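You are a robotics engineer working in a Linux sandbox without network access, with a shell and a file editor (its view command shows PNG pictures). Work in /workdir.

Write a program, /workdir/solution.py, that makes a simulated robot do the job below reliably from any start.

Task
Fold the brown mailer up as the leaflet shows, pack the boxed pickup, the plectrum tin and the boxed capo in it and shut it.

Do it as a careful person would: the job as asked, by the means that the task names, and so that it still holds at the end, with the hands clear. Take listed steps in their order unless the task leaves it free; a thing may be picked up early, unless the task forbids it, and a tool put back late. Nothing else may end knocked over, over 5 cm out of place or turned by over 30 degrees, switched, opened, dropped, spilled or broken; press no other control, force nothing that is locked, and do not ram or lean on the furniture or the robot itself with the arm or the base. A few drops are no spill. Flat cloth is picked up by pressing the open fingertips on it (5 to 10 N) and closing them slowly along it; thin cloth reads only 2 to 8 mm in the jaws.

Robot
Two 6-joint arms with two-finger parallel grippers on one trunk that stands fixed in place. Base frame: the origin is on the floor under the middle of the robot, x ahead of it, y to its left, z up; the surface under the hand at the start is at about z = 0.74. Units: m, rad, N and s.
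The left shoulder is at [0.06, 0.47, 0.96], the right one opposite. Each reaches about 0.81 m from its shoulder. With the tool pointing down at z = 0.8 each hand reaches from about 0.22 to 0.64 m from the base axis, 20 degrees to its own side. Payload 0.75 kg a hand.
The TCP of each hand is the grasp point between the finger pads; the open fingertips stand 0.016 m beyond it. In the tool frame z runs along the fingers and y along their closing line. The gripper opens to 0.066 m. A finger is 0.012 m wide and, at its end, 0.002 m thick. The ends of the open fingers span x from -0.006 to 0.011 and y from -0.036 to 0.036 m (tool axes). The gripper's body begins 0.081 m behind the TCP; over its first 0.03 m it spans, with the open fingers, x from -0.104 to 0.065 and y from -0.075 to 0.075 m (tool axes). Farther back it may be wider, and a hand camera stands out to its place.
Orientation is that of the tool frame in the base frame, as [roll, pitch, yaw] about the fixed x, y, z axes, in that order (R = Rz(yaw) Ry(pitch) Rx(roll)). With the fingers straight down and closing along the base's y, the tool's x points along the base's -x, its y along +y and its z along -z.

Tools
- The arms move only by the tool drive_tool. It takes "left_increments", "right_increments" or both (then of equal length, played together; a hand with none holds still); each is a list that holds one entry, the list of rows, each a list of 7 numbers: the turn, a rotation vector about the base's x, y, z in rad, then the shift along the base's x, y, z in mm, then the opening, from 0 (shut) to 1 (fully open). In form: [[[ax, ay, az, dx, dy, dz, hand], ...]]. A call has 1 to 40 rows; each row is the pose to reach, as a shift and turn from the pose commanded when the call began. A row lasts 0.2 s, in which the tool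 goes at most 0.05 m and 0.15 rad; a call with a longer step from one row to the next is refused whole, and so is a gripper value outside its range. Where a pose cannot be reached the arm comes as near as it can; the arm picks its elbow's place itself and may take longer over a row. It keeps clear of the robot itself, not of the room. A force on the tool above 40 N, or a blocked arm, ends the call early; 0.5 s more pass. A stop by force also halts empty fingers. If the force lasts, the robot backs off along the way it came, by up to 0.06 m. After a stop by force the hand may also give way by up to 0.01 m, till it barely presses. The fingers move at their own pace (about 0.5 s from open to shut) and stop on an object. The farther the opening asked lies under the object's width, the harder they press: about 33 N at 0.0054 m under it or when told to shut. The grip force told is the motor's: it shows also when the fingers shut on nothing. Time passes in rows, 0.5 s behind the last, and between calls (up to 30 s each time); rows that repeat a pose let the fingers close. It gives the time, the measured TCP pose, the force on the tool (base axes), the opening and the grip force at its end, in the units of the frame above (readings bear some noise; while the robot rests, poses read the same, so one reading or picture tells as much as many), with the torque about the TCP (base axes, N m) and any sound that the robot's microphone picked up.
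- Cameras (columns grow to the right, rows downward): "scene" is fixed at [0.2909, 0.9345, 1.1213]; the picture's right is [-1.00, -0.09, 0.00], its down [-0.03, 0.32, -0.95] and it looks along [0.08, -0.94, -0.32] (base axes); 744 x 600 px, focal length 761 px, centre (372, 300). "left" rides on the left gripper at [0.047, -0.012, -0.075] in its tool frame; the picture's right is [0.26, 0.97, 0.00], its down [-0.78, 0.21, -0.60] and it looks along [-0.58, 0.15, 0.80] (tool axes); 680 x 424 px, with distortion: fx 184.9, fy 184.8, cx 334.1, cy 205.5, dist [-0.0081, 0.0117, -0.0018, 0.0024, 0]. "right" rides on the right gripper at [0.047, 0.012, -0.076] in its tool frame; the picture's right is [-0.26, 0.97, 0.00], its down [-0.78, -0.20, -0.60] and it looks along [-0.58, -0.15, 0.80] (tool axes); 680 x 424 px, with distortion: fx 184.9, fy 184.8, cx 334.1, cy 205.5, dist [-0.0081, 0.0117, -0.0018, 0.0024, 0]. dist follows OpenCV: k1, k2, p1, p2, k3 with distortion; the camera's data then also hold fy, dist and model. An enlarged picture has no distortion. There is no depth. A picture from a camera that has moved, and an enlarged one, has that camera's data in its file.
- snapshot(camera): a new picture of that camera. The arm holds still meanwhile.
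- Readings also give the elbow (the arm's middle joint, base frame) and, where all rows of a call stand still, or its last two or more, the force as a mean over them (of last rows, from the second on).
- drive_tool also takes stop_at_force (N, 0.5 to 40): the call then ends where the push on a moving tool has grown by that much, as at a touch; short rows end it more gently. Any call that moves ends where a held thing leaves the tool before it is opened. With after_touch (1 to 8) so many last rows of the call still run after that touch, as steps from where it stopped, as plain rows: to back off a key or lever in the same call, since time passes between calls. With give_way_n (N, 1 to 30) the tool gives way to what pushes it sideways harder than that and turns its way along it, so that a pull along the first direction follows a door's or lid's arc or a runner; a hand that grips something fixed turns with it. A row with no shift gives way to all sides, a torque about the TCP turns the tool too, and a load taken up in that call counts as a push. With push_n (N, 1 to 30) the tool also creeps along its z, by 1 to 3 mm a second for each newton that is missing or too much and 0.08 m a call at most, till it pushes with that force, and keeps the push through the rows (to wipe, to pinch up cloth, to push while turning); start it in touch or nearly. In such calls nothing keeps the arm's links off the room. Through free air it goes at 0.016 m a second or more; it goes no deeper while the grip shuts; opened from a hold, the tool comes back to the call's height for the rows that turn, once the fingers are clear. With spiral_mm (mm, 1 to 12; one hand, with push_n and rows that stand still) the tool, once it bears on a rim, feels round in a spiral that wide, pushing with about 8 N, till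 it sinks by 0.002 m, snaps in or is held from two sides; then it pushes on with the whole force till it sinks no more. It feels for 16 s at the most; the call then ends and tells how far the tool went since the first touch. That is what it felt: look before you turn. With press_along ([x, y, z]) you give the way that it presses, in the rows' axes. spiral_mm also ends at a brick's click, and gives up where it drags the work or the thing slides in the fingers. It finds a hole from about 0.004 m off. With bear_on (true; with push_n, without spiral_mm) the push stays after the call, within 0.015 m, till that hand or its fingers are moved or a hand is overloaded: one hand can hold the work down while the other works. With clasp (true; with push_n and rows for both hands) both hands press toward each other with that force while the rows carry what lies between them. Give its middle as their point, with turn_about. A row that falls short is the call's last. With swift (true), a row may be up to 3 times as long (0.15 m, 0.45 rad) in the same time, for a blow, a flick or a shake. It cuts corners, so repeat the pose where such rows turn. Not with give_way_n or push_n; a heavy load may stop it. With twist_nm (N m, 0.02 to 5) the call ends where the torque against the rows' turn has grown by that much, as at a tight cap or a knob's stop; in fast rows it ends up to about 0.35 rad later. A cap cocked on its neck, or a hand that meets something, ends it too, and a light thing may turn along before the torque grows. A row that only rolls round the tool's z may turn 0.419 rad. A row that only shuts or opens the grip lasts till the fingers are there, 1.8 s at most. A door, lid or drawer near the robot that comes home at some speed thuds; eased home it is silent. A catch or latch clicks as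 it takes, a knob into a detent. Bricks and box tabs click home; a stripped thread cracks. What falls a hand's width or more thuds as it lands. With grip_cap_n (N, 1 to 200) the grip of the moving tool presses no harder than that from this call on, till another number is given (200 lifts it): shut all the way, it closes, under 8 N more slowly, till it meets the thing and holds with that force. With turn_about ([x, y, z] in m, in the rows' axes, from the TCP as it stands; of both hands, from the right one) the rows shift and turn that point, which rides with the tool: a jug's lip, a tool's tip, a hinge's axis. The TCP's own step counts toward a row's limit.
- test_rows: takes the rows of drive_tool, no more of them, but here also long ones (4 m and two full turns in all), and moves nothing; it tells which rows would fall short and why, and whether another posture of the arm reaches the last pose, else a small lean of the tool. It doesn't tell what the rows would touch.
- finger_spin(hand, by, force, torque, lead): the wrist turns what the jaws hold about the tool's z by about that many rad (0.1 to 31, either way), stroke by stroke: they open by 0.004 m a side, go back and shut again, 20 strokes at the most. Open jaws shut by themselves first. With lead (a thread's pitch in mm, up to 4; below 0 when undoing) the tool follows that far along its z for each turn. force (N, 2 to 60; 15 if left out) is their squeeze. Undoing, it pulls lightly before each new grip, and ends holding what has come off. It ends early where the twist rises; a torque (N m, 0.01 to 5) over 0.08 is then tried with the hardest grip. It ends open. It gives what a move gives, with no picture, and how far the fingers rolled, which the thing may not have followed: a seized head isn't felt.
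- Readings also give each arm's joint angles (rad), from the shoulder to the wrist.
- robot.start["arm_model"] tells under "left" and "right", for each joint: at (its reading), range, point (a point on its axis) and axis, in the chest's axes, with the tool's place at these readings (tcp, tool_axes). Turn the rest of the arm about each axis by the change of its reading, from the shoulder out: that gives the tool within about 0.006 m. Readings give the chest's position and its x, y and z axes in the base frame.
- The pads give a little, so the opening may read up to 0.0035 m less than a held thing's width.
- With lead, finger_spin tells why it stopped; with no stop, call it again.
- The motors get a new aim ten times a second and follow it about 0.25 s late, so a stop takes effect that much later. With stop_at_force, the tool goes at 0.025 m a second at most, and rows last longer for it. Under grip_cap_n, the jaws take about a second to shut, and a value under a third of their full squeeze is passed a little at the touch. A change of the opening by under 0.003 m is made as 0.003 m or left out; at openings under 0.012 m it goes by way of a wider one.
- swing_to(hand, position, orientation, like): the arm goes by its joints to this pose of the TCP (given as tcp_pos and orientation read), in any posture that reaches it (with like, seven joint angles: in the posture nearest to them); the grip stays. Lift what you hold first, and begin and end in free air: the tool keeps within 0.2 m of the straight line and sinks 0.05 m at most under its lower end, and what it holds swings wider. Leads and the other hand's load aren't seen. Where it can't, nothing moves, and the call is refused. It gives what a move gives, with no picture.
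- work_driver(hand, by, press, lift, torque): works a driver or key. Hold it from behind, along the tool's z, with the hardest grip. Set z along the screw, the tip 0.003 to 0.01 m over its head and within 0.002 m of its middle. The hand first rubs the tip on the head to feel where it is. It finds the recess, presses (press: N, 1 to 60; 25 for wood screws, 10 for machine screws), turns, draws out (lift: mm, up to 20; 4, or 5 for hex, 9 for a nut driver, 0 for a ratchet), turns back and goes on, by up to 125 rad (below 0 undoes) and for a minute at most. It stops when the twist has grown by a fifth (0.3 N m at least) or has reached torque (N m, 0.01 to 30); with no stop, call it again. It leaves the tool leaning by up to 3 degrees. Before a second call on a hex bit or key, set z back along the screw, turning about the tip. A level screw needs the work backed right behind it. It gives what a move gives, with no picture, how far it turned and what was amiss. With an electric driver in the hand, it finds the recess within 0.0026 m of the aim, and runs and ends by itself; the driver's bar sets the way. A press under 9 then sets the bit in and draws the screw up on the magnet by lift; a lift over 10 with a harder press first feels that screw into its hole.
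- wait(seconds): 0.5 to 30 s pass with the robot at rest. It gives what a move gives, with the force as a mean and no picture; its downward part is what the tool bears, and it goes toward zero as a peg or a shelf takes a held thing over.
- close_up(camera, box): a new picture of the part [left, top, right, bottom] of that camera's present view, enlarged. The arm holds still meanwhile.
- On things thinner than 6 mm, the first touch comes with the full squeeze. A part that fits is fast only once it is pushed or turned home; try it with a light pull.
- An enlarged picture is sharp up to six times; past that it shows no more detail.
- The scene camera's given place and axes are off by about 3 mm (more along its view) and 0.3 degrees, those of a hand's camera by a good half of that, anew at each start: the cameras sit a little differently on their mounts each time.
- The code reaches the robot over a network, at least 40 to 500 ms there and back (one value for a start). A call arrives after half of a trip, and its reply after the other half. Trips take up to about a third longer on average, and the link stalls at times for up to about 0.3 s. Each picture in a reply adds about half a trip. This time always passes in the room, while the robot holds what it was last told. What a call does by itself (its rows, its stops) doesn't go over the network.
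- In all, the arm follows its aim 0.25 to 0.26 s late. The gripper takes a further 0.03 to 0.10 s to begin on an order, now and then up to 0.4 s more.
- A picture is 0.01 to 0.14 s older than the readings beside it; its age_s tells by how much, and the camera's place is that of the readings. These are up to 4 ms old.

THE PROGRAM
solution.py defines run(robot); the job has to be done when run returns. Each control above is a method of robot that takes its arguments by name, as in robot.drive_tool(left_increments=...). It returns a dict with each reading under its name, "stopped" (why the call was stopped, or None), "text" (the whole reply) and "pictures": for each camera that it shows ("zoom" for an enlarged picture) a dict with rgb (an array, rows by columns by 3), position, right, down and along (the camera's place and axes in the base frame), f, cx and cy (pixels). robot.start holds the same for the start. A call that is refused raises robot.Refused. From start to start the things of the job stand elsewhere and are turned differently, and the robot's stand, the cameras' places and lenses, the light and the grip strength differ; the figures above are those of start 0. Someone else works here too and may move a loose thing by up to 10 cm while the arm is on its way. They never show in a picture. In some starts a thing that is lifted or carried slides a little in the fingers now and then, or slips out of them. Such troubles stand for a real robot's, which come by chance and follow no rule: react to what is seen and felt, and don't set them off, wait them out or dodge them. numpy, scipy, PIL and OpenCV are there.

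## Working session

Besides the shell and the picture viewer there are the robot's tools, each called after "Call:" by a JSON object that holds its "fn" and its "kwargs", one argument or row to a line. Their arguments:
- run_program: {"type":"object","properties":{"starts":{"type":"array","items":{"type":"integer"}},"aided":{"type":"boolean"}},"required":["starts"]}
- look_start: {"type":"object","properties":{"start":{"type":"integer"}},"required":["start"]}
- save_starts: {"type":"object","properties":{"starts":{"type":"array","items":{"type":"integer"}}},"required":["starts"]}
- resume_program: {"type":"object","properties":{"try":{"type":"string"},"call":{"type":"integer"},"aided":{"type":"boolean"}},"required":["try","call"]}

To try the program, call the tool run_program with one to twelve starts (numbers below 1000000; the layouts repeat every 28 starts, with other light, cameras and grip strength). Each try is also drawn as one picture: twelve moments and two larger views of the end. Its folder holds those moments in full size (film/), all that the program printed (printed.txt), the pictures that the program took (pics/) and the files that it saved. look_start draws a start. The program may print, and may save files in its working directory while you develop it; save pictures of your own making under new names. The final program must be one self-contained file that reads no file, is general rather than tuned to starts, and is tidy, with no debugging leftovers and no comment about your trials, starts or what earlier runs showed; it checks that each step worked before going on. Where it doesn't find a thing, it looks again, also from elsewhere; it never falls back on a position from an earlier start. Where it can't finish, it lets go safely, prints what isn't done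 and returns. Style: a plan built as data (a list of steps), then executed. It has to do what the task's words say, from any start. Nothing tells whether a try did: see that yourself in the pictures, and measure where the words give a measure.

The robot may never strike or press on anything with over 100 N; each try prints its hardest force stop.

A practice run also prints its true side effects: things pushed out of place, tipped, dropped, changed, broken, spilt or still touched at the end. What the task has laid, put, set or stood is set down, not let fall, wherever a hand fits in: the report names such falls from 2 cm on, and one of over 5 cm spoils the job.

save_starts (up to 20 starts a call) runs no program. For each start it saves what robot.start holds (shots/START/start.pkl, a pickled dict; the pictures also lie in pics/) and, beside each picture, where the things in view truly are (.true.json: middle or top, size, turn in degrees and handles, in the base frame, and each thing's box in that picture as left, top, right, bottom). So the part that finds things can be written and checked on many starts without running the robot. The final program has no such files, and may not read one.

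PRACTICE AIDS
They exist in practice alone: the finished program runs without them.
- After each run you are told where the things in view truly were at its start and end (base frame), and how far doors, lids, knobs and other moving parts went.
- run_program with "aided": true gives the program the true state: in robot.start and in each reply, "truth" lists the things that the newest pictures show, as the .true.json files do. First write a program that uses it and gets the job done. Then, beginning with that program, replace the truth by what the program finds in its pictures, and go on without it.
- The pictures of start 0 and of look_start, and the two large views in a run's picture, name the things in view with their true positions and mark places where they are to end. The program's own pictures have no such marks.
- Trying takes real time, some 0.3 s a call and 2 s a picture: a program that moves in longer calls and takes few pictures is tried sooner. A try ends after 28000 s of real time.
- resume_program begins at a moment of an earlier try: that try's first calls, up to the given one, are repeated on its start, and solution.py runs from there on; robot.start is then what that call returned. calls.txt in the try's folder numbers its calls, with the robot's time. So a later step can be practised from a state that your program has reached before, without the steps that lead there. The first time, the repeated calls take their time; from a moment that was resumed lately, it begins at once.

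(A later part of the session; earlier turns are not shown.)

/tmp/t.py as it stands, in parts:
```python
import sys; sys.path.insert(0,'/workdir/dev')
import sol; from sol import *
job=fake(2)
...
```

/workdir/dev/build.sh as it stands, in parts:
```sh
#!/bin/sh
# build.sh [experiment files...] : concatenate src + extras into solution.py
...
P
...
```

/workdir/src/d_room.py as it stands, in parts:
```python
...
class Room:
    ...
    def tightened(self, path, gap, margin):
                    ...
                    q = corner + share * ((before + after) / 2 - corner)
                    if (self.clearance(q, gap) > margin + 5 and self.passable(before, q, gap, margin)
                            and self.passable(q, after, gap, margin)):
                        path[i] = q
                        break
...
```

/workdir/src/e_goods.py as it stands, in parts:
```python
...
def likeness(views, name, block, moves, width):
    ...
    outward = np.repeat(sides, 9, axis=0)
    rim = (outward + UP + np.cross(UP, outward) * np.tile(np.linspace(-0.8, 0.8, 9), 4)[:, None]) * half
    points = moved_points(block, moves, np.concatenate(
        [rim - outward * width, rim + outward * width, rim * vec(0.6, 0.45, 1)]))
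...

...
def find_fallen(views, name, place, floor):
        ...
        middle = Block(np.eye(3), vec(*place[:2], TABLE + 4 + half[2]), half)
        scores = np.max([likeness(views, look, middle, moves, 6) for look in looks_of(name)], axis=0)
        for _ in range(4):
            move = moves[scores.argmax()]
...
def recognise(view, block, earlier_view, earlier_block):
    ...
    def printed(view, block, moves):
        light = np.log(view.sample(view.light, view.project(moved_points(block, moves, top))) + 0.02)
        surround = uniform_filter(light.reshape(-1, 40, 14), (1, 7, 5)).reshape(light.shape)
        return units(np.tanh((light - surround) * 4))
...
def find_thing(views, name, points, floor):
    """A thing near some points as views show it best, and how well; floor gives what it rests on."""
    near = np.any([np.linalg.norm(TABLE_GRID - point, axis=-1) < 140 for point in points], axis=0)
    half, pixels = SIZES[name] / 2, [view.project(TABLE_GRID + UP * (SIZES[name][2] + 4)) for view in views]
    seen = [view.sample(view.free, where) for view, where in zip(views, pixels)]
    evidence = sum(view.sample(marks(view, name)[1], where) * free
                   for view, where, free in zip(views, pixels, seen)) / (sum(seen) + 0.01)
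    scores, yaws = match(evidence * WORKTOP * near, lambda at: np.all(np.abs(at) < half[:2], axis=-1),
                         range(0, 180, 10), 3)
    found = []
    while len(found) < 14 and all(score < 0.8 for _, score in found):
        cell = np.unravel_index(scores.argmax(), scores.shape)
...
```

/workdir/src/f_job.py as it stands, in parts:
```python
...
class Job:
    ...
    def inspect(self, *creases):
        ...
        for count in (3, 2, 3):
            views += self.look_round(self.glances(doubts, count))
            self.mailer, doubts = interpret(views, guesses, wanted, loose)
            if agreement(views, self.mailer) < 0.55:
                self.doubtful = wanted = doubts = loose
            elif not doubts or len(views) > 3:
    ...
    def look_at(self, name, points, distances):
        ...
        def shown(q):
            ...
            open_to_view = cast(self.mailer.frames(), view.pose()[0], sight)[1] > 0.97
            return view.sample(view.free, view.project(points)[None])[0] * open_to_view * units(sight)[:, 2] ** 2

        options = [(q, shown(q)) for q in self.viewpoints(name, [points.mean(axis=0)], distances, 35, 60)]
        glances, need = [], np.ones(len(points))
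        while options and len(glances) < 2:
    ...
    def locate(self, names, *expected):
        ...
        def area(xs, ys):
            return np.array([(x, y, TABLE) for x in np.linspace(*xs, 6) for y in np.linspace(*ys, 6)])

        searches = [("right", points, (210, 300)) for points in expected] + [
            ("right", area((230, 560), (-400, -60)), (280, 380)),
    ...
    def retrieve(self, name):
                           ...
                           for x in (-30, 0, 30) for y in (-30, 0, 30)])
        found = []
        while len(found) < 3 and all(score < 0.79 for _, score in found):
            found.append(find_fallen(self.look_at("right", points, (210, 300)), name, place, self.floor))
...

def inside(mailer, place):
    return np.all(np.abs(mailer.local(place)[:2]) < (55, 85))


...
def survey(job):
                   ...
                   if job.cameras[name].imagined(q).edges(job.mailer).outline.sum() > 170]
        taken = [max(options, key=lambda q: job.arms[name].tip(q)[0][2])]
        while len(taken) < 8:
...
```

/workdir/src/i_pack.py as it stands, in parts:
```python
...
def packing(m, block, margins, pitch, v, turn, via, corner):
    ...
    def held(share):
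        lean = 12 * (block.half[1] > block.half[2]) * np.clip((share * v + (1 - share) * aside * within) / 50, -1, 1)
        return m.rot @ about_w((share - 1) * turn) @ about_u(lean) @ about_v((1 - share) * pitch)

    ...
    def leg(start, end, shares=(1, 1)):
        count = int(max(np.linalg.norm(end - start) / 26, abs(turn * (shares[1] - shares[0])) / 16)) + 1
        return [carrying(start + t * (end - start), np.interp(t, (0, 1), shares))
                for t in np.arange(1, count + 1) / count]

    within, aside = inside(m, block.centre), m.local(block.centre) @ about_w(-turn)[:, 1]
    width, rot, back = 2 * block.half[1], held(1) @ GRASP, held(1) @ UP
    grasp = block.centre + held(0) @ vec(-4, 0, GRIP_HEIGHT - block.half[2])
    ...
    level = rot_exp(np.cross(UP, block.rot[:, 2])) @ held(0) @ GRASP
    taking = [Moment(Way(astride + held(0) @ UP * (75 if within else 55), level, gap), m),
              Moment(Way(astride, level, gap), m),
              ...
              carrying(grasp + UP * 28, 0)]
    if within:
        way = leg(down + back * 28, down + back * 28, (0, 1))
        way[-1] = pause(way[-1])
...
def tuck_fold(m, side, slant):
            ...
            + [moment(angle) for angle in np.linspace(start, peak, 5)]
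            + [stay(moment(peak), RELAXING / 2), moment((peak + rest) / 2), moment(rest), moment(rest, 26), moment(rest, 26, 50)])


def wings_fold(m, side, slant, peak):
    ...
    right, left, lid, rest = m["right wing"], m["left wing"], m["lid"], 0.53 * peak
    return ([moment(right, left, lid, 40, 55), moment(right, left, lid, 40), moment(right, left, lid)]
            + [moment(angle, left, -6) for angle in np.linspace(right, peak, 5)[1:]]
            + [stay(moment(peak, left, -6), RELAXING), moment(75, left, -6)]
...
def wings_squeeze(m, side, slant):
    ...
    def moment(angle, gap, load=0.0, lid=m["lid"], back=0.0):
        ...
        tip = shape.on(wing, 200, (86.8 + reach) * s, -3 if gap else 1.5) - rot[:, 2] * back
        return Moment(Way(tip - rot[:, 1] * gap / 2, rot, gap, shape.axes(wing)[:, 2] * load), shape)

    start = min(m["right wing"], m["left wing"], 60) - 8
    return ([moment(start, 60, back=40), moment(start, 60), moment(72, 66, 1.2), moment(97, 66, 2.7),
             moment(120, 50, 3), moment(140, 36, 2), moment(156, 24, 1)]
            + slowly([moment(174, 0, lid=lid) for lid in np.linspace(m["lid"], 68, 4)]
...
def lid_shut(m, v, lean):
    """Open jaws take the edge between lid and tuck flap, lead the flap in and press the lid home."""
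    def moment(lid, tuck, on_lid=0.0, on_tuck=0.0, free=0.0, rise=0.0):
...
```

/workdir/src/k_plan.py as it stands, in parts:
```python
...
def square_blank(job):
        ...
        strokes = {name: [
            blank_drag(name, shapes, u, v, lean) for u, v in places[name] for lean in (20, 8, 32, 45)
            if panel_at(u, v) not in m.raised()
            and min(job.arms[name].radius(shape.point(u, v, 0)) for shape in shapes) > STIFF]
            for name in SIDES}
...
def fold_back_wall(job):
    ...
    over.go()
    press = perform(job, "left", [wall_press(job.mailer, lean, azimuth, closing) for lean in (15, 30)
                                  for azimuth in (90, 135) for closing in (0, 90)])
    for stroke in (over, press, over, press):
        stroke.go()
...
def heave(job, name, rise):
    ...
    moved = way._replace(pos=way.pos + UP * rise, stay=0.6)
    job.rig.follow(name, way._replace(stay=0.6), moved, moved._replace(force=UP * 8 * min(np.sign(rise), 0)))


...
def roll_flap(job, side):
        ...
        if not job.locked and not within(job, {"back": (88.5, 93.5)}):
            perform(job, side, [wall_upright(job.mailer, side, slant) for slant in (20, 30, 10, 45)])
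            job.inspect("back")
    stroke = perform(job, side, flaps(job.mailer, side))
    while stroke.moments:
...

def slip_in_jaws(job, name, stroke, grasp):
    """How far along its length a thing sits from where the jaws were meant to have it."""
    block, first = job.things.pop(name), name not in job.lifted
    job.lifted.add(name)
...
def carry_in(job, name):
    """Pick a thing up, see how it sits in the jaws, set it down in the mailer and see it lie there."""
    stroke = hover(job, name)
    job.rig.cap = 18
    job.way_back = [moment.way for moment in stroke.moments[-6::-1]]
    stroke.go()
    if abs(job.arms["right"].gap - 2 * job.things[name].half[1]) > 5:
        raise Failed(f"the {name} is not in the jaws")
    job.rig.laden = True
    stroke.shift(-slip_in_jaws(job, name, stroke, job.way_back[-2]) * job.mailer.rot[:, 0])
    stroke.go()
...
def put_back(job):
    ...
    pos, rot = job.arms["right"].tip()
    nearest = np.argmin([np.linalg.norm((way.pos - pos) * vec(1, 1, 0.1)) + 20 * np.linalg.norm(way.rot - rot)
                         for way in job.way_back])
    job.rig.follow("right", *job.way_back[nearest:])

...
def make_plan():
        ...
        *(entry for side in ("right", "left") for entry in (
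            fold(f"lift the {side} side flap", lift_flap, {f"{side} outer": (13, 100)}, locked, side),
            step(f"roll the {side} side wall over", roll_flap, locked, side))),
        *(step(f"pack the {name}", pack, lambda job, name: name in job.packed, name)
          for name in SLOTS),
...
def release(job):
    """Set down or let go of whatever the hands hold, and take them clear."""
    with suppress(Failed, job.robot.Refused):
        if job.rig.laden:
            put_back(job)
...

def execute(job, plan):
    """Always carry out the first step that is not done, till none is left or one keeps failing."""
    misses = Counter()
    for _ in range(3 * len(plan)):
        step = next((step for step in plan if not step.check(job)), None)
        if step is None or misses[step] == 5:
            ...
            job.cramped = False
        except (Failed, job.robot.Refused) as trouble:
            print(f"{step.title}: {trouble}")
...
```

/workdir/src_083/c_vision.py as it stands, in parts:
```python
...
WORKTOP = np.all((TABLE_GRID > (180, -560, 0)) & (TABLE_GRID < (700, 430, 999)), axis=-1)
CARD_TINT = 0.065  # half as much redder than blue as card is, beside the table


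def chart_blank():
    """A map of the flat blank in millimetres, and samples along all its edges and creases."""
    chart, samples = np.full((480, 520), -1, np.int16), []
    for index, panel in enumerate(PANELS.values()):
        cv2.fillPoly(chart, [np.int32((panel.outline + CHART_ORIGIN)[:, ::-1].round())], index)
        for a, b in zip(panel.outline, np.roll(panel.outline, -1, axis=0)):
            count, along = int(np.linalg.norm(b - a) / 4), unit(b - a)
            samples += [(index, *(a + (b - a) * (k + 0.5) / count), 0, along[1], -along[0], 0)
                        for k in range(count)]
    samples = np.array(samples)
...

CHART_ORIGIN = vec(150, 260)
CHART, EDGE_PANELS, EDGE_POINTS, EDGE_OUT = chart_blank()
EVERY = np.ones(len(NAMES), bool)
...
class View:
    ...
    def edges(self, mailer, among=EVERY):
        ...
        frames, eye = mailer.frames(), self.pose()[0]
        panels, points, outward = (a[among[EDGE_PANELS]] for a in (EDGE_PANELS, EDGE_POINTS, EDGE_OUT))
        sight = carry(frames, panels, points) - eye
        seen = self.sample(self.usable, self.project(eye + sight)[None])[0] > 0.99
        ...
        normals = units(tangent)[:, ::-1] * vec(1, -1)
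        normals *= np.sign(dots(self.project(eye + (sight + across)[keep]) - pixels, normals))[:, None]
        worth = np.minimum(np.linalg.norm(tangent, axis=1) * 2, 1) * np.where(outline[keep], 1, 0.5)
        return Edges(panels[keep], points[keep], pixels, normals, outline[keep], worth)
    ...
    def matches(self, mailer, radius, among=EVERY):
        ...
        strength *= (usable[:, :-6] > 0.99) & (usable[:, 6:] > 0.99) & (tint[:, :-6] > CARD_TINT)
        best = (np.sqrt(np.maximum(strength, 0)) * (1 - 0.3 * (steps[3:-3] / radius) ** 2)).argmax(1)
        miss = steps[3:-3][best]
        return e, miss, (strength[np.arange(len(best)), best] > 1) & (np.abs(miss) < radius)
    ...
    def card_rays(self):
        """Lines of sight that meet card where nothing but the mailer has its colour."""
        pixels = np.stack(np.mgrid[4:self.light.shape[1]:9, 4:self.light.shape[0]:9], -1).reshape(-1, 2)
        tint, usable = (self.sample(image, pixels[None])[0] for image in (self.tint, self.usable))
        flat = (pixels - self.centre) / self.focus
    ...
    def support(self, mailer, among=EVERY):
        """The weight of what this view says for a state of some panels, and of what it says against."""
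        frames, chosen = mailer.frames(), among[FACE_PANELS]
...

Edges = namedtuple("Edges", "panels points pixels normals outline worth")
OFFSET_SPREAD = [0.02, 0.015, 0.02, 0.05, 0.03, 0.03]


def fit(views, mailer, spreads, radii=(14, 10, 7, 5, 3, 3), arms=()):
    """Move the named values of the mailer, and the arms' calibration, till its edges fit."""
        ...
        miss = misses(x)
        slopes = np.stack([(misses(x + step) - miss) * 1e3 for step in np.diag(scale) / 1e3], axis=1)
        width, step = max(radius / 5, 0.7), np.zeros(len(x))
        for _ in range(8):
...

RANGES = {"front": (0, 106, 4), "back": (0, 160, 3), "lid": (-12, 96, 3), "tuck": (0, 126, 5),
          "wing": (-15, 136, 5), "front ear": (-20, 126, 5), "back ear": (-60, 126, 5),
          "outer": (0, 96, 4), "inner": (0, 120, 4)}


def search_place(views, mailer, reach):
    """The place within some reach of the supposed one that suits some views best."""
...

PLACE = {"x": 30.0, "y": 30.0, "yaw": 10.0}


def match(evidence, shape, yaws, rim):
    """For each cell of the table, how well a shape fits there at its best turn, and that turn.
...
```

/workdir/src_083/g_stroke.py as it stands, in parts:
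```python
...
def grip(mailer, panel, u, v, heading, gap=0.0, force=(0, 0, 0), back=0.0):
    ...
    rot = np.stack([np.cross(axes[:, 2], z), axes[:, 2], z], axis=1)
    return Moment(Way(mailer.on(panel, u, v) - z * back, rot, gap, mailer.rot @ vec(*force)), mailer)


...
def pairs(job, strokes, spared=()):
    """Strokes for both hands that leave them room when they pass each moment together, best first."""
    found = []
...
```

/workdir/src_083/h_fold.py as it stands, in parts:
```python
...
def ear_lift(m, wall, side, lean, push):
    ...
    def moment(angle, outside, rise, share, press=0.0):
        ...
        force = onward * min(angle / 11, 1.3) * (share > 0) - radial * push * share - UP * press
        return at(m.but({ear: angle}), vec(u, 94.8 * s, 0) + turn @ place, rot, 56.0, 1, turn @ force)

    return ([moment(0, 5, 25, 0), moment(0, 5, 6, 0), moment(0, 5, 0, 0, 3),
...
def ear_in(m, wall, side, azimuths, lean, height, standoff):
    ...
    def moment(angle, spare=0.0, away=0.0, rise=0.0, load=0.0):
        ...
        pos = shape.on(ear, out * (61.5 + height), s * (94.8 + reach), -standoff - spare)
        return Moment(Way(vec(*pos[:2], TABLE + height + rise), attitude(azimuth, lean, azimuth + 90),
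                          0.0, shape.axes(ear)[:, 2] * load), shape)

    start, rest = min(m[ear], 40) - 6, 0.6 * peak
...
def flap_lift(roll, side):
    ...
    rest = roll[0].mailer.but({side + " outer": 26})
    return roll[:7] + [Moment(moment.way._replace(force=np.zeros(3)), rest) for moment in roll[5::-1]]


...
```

```bash
cd /workdir; sh dev/dry.sh 2 > /tmp/base2.txt 2>&1; tail -2 /tmp/base2.txt; cp -r src src_086
cat > /tmp/e1.py <<'E'
import sys; sys.path.insert(0,'/workdir/dev')
from ed import *
V='src/c_vision.py'
sub(V,'''        panels, points, outward = (a[among[EDGE_PANELS]] for a in (EDGE_PANELS, EDGE_POINTS, EDGE_OUT))
''','''        chosen = among[EDGE_PANELS]
        panels, points, outward = EDGE_PANELS[chosen], EDGE_POINTS[chosen], EDGE_OUT[chosen]
''')
sub(V,'''        normals *= np.sign(dots(self.project(eye + (sight + across)[keep]) - pixels, normals))[:, None]
''','''        beyond = self.project(eye + (sight + across)[keep]) - pixels
        normals *= np.sign(dots(beyond, normals))[:, None]
''')
sub(V,'''        best = (np.sqrt(np.maximum(strength, 0)) * (1 - 0.3 * (steps[3:-3] / radius) ** 2)).argmax(1)
''','''        nearness = 1 - 0.3 * (steps[3:-3] / radius) ** 2
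        best = (np.sqrt(np.maximum(strength, 0)) * nearness).argmax(axis=1)
''')
sub(V,'''        pixels = np.stack(np.mgrid[4:self.light.shape[1]:9, 4:self.light.shape[0]:9], -1).reshape(-1, 2)
''','''        rows, columns = self.light.shape
        pixels = np.stack(np.mgrid[4:columns:9, 4:rows:9], axis=-1).reshape(-1, 2)
''')
sub(V,'"""The weight of what this view says for a state of some panels, and of what it says against."""','"""How much this view says for a state of some panels, and how much against it."""')
sub(V,'''        slopes = np.stack([(misses(x + step) - miss) * 1e3 for step in np.diag(scale) / 1e3], axis=1)
''','''        slopes = np.column_stack([(misses(x + step) - miss) * 1e3 for step in np.diag(scale) / 1e3])
''')
# constants to the head of their section
sub(V,'''CHART_ORIGIN = vec(150, 260)
CHART, EDGE''','''CHART, EDGE''')
sub(V,'''Edges = namedtuple("Edges", "panels points pixels normals outline worth")
OFFSET_SPREAD = [0.02, 0.015, 0.02, 0.05, 0.03, 0.03]


''','')
sub(V,'''RANGES = {"front": (0, 106, 4), "back": (0, 160, 3), "lid": (-12, 96, 3), "tuck": (0, 126, 5),
          "wing": (-15, 136, 5), "front ear": (-20, 126, 5), "back ear": (-60, 126, 5),
          "outer": (0, 96, 4), "inner": (0, 120, 4)}


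''','')
sub(V,'''PLACE = {"x": 30.0, "y": 30.0, "yaw": 10.0}


''','')
sub(V,'''beside the table
''','''beside the table
CHART_ORIGIN = vec(150, 260)

# How far the mailer's place and the joints' zeros may be off, and the angles to try for a crease.
PLACE = {"x": 30.0, "y": 30.0, "yaw": 10.0}
OFFSET_SPREAD = [0.02, 0.015, 0.02, 0.05, 0.03, 0.03]
RANGES = {"front": (0, 106, 4), "back": (0, 160, 3), "lid": (-12, 96, 3), "tuck": (0, 126, 5),
          "wing": (-15, 136, 5), "front ear": (-20, 126, 5), "back ear": (-60, 126, 5),
          "outer": (0, 96, 4), "inner": (0, 120, 4)}

Edges = namedtuple("Edges", "panels points pixels normals outline worth")
''')
sub('src/d_room.py','''                    if (self.clearance(q, gap) > margin + 5 and self.passable(before, q, gap, margin)
''','''                    if (self.clearance(q, gap) > margin + 5
                            and self.passable(before, q, gap, margin)
''')
G='src/e_goods.py'
sub(G,'''    rim = (outward + UP + np.cross(UP, outward) * np.tile(np.linspace(-0.8, 0.8, 9), 4)[:, None]) * half
''','''    along = np.cross(UP, outward) * np.tile(np.linspace(-0.8, 0.8, 9), 4)[:, None]
    rim = (outward + UP + along) * half
''')
sub(G,'''        scores = np.max([likeness(views, look, middle, moves, 6) for look in looks_of(name)], axis=0)
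''','''        scores = np.max([likeness(views, look, middle, moves, 6) for look in looks_of(name)], 0)
''')
sub(G,'''        light = np.log(view.sample(view.light, view.project(moved_points(block, moves, top))) + 0.02)
''','''        pixels = view.project(moved_points(block, moves, top))
        light = np.log(view.sample(view.light, pixels) + 0.02)
''')
sub(G,'"""A thing near some points as views show it best, and how well; floor gives what it rests on."""','"""A thing near some points as views show it best, and how well; it rests on a floor."""')
sub(G,'''    half, pixels = SIZES[name] / 2, [view.project(TABLE_GRID + UP * (SIZES[name][2] + 4)) for view in views]
''','''    half = SIZES[name] / 2
    pixels = [view.project(TABLE_GRID + UP * (SIZES[name][2] + 4)) for view in views]
''')
sub(G,'''    scores, yaws = match(evidence * WORKTOP * near, lambda at: np.all(np.abs(at) < half[:2], axis=-1),
                         range(0, 180, 10), 3)
''','''    scores, yaws = match(evidence * WORKTOP * near,
                         lambda spot: np.all(np.abs(spot) < half[:2], axis=-1),
                         range(0, 180, 10), 3)
''')
J='src/f_job.py'
sub(J,'''            return view.sample(view.free, view.project(points)[None])[0] * open_to_view * units(sight)[:, 2] ** 2

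        options = [(q, shown(q)) for q in self.viewpoints(name, [points.mean(axis=0)], distances, 35, 60)]
''','''            in_picture = view.sample(view.free, view.project(points)[None])[0]
            return in_picture * open_to_view * units(sight)[:, 2] ** 2

        options = [(q, shown(q))
                   for q in self.viewpoints(name, [points.mean(axis=0)], distances, 35, 60)]
''')
sub(J,'''            return np.array([(x, y, TABLE) for x in np.linspace(*xs, 6) for y in np.linspace(*ys, 6)])
''','''            return np.array([(x, y, TABLE)
                             for x in np.linspace(*xs, 6) for y in np.linspace(*ys, 6)])
''')
between(J,'''        found = []
        while len(found) < 3''','''

def inside(''','''        best = 0.68
        for _ in range(3):
            views = self.look_at("right", points, (210, 300)) if best < 0.79 else []
            if views:
                block, score = find_fallen(views, name, place, self.floor)
                points = corners(block)
                if score > best:
                    self.things[name], best = block, score
        if name not in self.things:
            self.locate([name])
''')
sub(J,'''        taken = [max(options,''','''        if not options:
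            raise Failed(f"the {name} hand has no good view of the blank")
        taken = [max(options,''')
sub(J,'''            views += self.look_round(self.glances(doubts, count))
''','''            views += self.look_round(self.glances(doubts, count))
            if not views:
                raise Failed("no hand can look at the mailer")
''')
S='src/g_stroke.py'
sub(S,'''    return Moment(Way(mailer.on(panel, u, v) - z * back, rot, gap, mailer.rot @ vec(*force)), mailer)
''','''    pos = mailer.on(panel, u, v) - z * back
    return Moment(Way(pos, rot, gap, mailer.rot @ vec(*force)), mailer)
''')
sub(S,'"""Strokes for both hands that leave them room when they pass each moment together, best first."""','"""Strokes that leave both hands room when they pass each moment together, best first."""')
H='src/h_fold.py'
sub(H,'''        return at(m.but({ear: angle}), vec(u, 94.8 * s, 0) + turn @ place, rot, 56.0, 1, turn @ force)
''','''        crease = vec(u, 94.8 * s, 0)
        return at(m.but({ear: angle}), crease + turn @ place, rot, 56.0, 1, turn @ force)
''')
sub(H,'''        return Moment(Way(vec(*pos[:2], TABLE + height + rise), attitude(azimuth, lean, azimuth + 90),
                          0.0, shape.axes(ear)[:, 2] * load), shape)
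''','''        rot, force = attitude(azimuth, lean, azimuth + 90), shape.axes(ear)[:, 2] * load
        return Moment(Way(vec(*pos[:2], TABLE + height + rise), rot, 0.0, force), shape)
''')
sub(H,'''    return roll[:7] + [Moment(moment.way._replace(force=np.zeros(3)), rest) for moment in roll[5::-1]]
''','''    back = [Moment(moment.way._replace(force=np.zeros(3)), rest) for moment in roll[5::-1]]
    return roll[:7] + back
''')
P='src/i_pack.py'
sub(P,'''        lean = 12 * (block.half[1] > block.half[2]) * np.clip((share * v + (1 - share) * aside * within) / 50, -1, 1)
''','''        lean = np.clip(np.interp(share, (0, 1), (aside, v)) / 50, -1, 1) * 12 * flat
''')
sub(P,'''        count = int(max(np.linalg.norm(end - start) / 26, abs(turn * (shares[1] - shares[0])) / 16)) + 1
''','''        turned = abs(turn * (shares[1] - shares[0]))
        count = int(max(np.linalg.norm(end - start) / 26, turned / 16)) + 1
''')
sub(P,'''    within, aside = inside(m, block.centre), m.local(block.centre) @ about_w(-turn)[:, 1]
''','''    boxed, flat = inside(m, block.centre), block.half[1] > block.half[2]
    aside = m.local(block.centre) @ about_w(-turn)[:, 1] if boxed else 0.0
''')
sub(P,'(75 if within else 55)','(75 if boxed else 55)'); sub(P,'    if within:\n','    if boxed:\n')
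sub(P,'''            + [stay(moment(peak), RELAXING / 2), moment((peak + rest) / 2), moment(rest), moment(rest, 26), moment(rest, 26, 50)])
''','''            + [stay(moment(peak), RELAXING / 2), moment((peak + rest) / 2), moment(rest),
               moment(rest, 26), moment(rest, 26, 50)])
''')
sub(P,'''    return ([moment(right, left, lid, 40, 55), moment(right, left, lid, 40), moment(right, left, lid)]
''','''    return ([moment(right, left, lid, gap, back) for gap, back in ((40, 55), (40, 0), (0, 0))]
''')
sub(P,'''        return Moment(Way(tip - rot[:, 1] * gap / 2, rot, gap, shape.axes(wing)[:, 2] * load), shape)
''','''        force = shape.axes(wing)[:, 2] * load
        return Moment(Way(tip - rot[:, 1] * gap / 2, rot, gap, force), shape)
''')
sub(P,'''    return ([moment(start, 60, back=40), moment(start, 60), moment(72, 66, 1.2), moment(97, 66, 2.7),
             moment(120, 50, 3),''','''    return ([moment(start, 60, back=40), moment(start, 60), moment(72, 66, 1.2),
             moment(97, 66, 2.7), moment(120, 50, 3),''')
sub(P,'"""Open jaws take the edge between lid and tuck flap, lead the flap in and press the lid home."""','"""Open jaws take the edge of lid and tuck flap, lead the flap in and press the lid home."""')
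K='src/k_plan.py'
sub(K,'''            blank_drag(name, shapes, u, v, lean) for u, v in places[name] for lean in (20, 8, 32, 45)
''','''            blank_drag(name, shapes, u, v, lean)
            for u, v in places[name] for lean in (20, 8, 32, 45)
''')
sub(K,'''    press = perform(job, "left", [wall_press(job.mailer, lean, azimuth, closing) for lean in (15, 30)
                                  for azimuth in (90, 135) for closing in (0, 90)])
''','''    press = perform(job, "left", [wall_press(job.mailer, *hand)
                                  for hand in itertools.product((15, 30), (90, 135), (0, 90))])
''')
sub(K,'''    job.rig.follow(name, way._replace(stay=0.6), moved, moved._replace(force=UP * 8 * min(np.sign(rise), 0)))
''','''    press = 8 if rise < 0 else 0
    job.rig.follow(name, way._replace(stay=0.6), moved, moved._replace(force=-UP * press))
''')
sub(K,'''            perform(job, side, [wall_upright(job.mailer, side, slant) for slant in (20, 30, 10, 45)])
''','''            perform(job, side, [wall_upright(job.mailer, side, slant)
                                for slant in (20, 30, 10, 45)])
''')
sub(K,'"""Pick a thing up, see how it sits in the jaws, set it down in the mailer and see it lie there."""','"""Pick a thing up, see how it sits in the jaws, set it down and see it lie in the mailer."""')
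sub(K,'''    nearest = np.argmin([np.linalg.norm((way.pos - pos) * vec(1, 1, 0.1)) + 20 * np.linalg.norm(way.rot - rot)
                         for way in job.way_back])
''','''    nearest = np.argmin([np.linalg.norm((way.pos - pos) * vec(1, 1, 0.1))
                         + 20 * np.linalg.norm(way.rot - rot) for way in job.way_back])
''')
sub(K,'''            fold(f"lift the {side} side flap", lift_flap, {f"{side} outer": (13, 100)}, locked, side),
''','''            fold(f"lift the {side} side flap", lift_flap, {f"{side} outer": (13, 100)},
                 locked, side),
''')
sub(K,'''def slip_in_jaws(job, name, stroke, grasp):
    """How far along its length a thing sits from where the jaws were meant to have it."""
''','''def slip_in_jaws(job, name, stroke, grasp):
    """Carry a thing to the stroke's pause, and see how far it has slid along in the jaws."""
''')
sub(K,'''    job.way_back = [moment.way for moment in stroke.moments[-6::-1]]
    stroke.go()
''','''    job.way_back = [moment.way for moment in stroke.moments[-6::-1]]
    grasp = stroke.moments[1].way
    stroke.go()
''')
sub(K,'stroke, job.way_back[-2])','stroke, grasp)')
sub(K,'''        except (Failed, job.robot.Refused) as trouble:''','''        except (Failed, ValueError, job.robot.Refused) as trouble:''')
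sub(K,'''        with suppress(Failed, job.robot.Refused):
            return job.calibrated''','''        with suppress(Failed, ValueError, job.robot.Refused):
            return job.calibrated''')
sub(K,'''    try:
        execute(job, plan)
    finally:
        release(job)
''','''    execute(job, plan)
    release(job)
''')
E
python3 /tmp/e1.py; awk 'length>100 {print FILENAME":"FNR": "$0}' src/*.py; sh dev/dry.sh 2 > /tmp/new2.txt 2>&1; diff /tmp/base2.txt /tmp/new2.txt; cd dev; python3 feas3.py; python3 /tmp/t.py
```

```text
* DONE {} x=307 y=152 yaw=11
cpu 37 s, robot 2025 s
57c57
< cpu 37 s, robot 2025 s
---
> cpu 40 s, robot 2025 s
0: -3/16 x19 L46 4/29 x0 L37 2/29 x0 L41 3s  | 1: 3/15 x0 L37 3/31 x0 L46 0/29 x0 L44 5s  | 2: 0/14 x4 L64 -3/16 x19 L48 1/12 x0 L35 4s  | 3: 1/11 x1 L47 -3/21 x19 L48 1/14 x0 L36 3s  | 4: -3/16 x24 L48 -3/16 x18 L49 3/12 x0 L34 3s  | 5: 1/18 x5 L54 1/9 x0 L64 1/9 x0 L32 2s  | 6: 3/12 x0 L29 -1/16 x0 L52 0/29 x0 L65 2s  | 7: 4/19 x0 L42 0/23 x0 L63 3/15 x0 L54 2s  | 8: 0/17 x0 L47 3/29 x0 L47 2/29 x0 L45 5s  | 9: 3/19 x0 L48 3/38 x0 L47 -2/17 x0 L50 4s  | 10: 3/19 x0 L33 0/8 x0 L50 1/26 x0 L47 4s  | 11: -1/16 x0 L41 1/26 x0 L57 1/29 x0 L55 4s  | 12: 0/15 x6 L54 4/10 x0 L58 3/28 x0 L45 3s  | 13: 3/15 x0 L33 3/32 x0 L49 0/29 x0 L47 4s  | 14: 4/19 x0 L35 4/34 x0 L38 -2/17 x0 L53 2s  | 15: 3/19 x0 L58 3/10 x0 L53 -4/1 x0 L53 1s  | 16: 3/15 x5 L54 3/19 x2 L66 -2/17 x0 L48 2s  | 17: 3/19 x0 L35 3/38 x0 L41 0/29 x0 L46 3s  | 18: -2/16 x1 L39 0/38 x0 L49 1/29 x0 L44 1s  | 19: 0/19 x8 L59 1/9 x0 L65 1/11 x0 L31 3s  | 20: 3/19 x0 L32 3/14 x0 L40 1/29 x0 L44 3s  | 21: 3/19 x2 L55 3/17 x1 L48 2/29 x0 L32 2s  | 22: 2/19 x0 L66 3/38 x0 L60 -1/8 x0 L59 1s  | 23: 3/19 x0 L45 0/8 x0 L56 0/-2 x0 L51 3s  | 24: 4/19 x0 L37 3/25 x0 L41 -1/5 x0 L55 2s  |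 25: 3/17 x0 L42 3/38 x0 L45 0/10 x0 L36 2s  | 26: 3/19 x0 L60 1/38 x0 L67 1/29 x0 L40 1s  | 27: -3/19 x23 L46 -3/15 x17 L45 0/13 x0 L38 2s 
pickup 0 0 0 0 0 0 NONE NONE NONE 11 0 0 0 11 11 0 0 0 0
cpu 28 s, robot 0 s
```

```bash
cd /workdir; cat > /tmp/e2.py <<'E'
import sys; sys.path.insert(0,'/workdir/dev')
from ed import *
K='src/k_plan.py'
sub(K,'''        except (Failed, ValueError, job.robot.Refused) as trouble:''','''        except Exception as trouble:  # whatever went wrong, the hands must first get clear''')
E
python3 /tmp/e2.py
cat >> dev/hook.py <<'E'
_recover = recover
def recover(job):
    import sys
    e = sys.exc_info()[1]
    if isinstance(e, Enough): raise e
    log('  TROUBLE', job.robot.n, repr(e), '' if isinstance(e, Failed) else traceback.format_exc()[-600:])
    return _recover(job)
E
sh dev/dry.sh 2 | tail -2; sh dev/build.sh dev/hook.py dev/x_drop.py
```

```text
* DONE {} x=307 y=152 yaw=11
cpu 42 s, robot 2025 s
```

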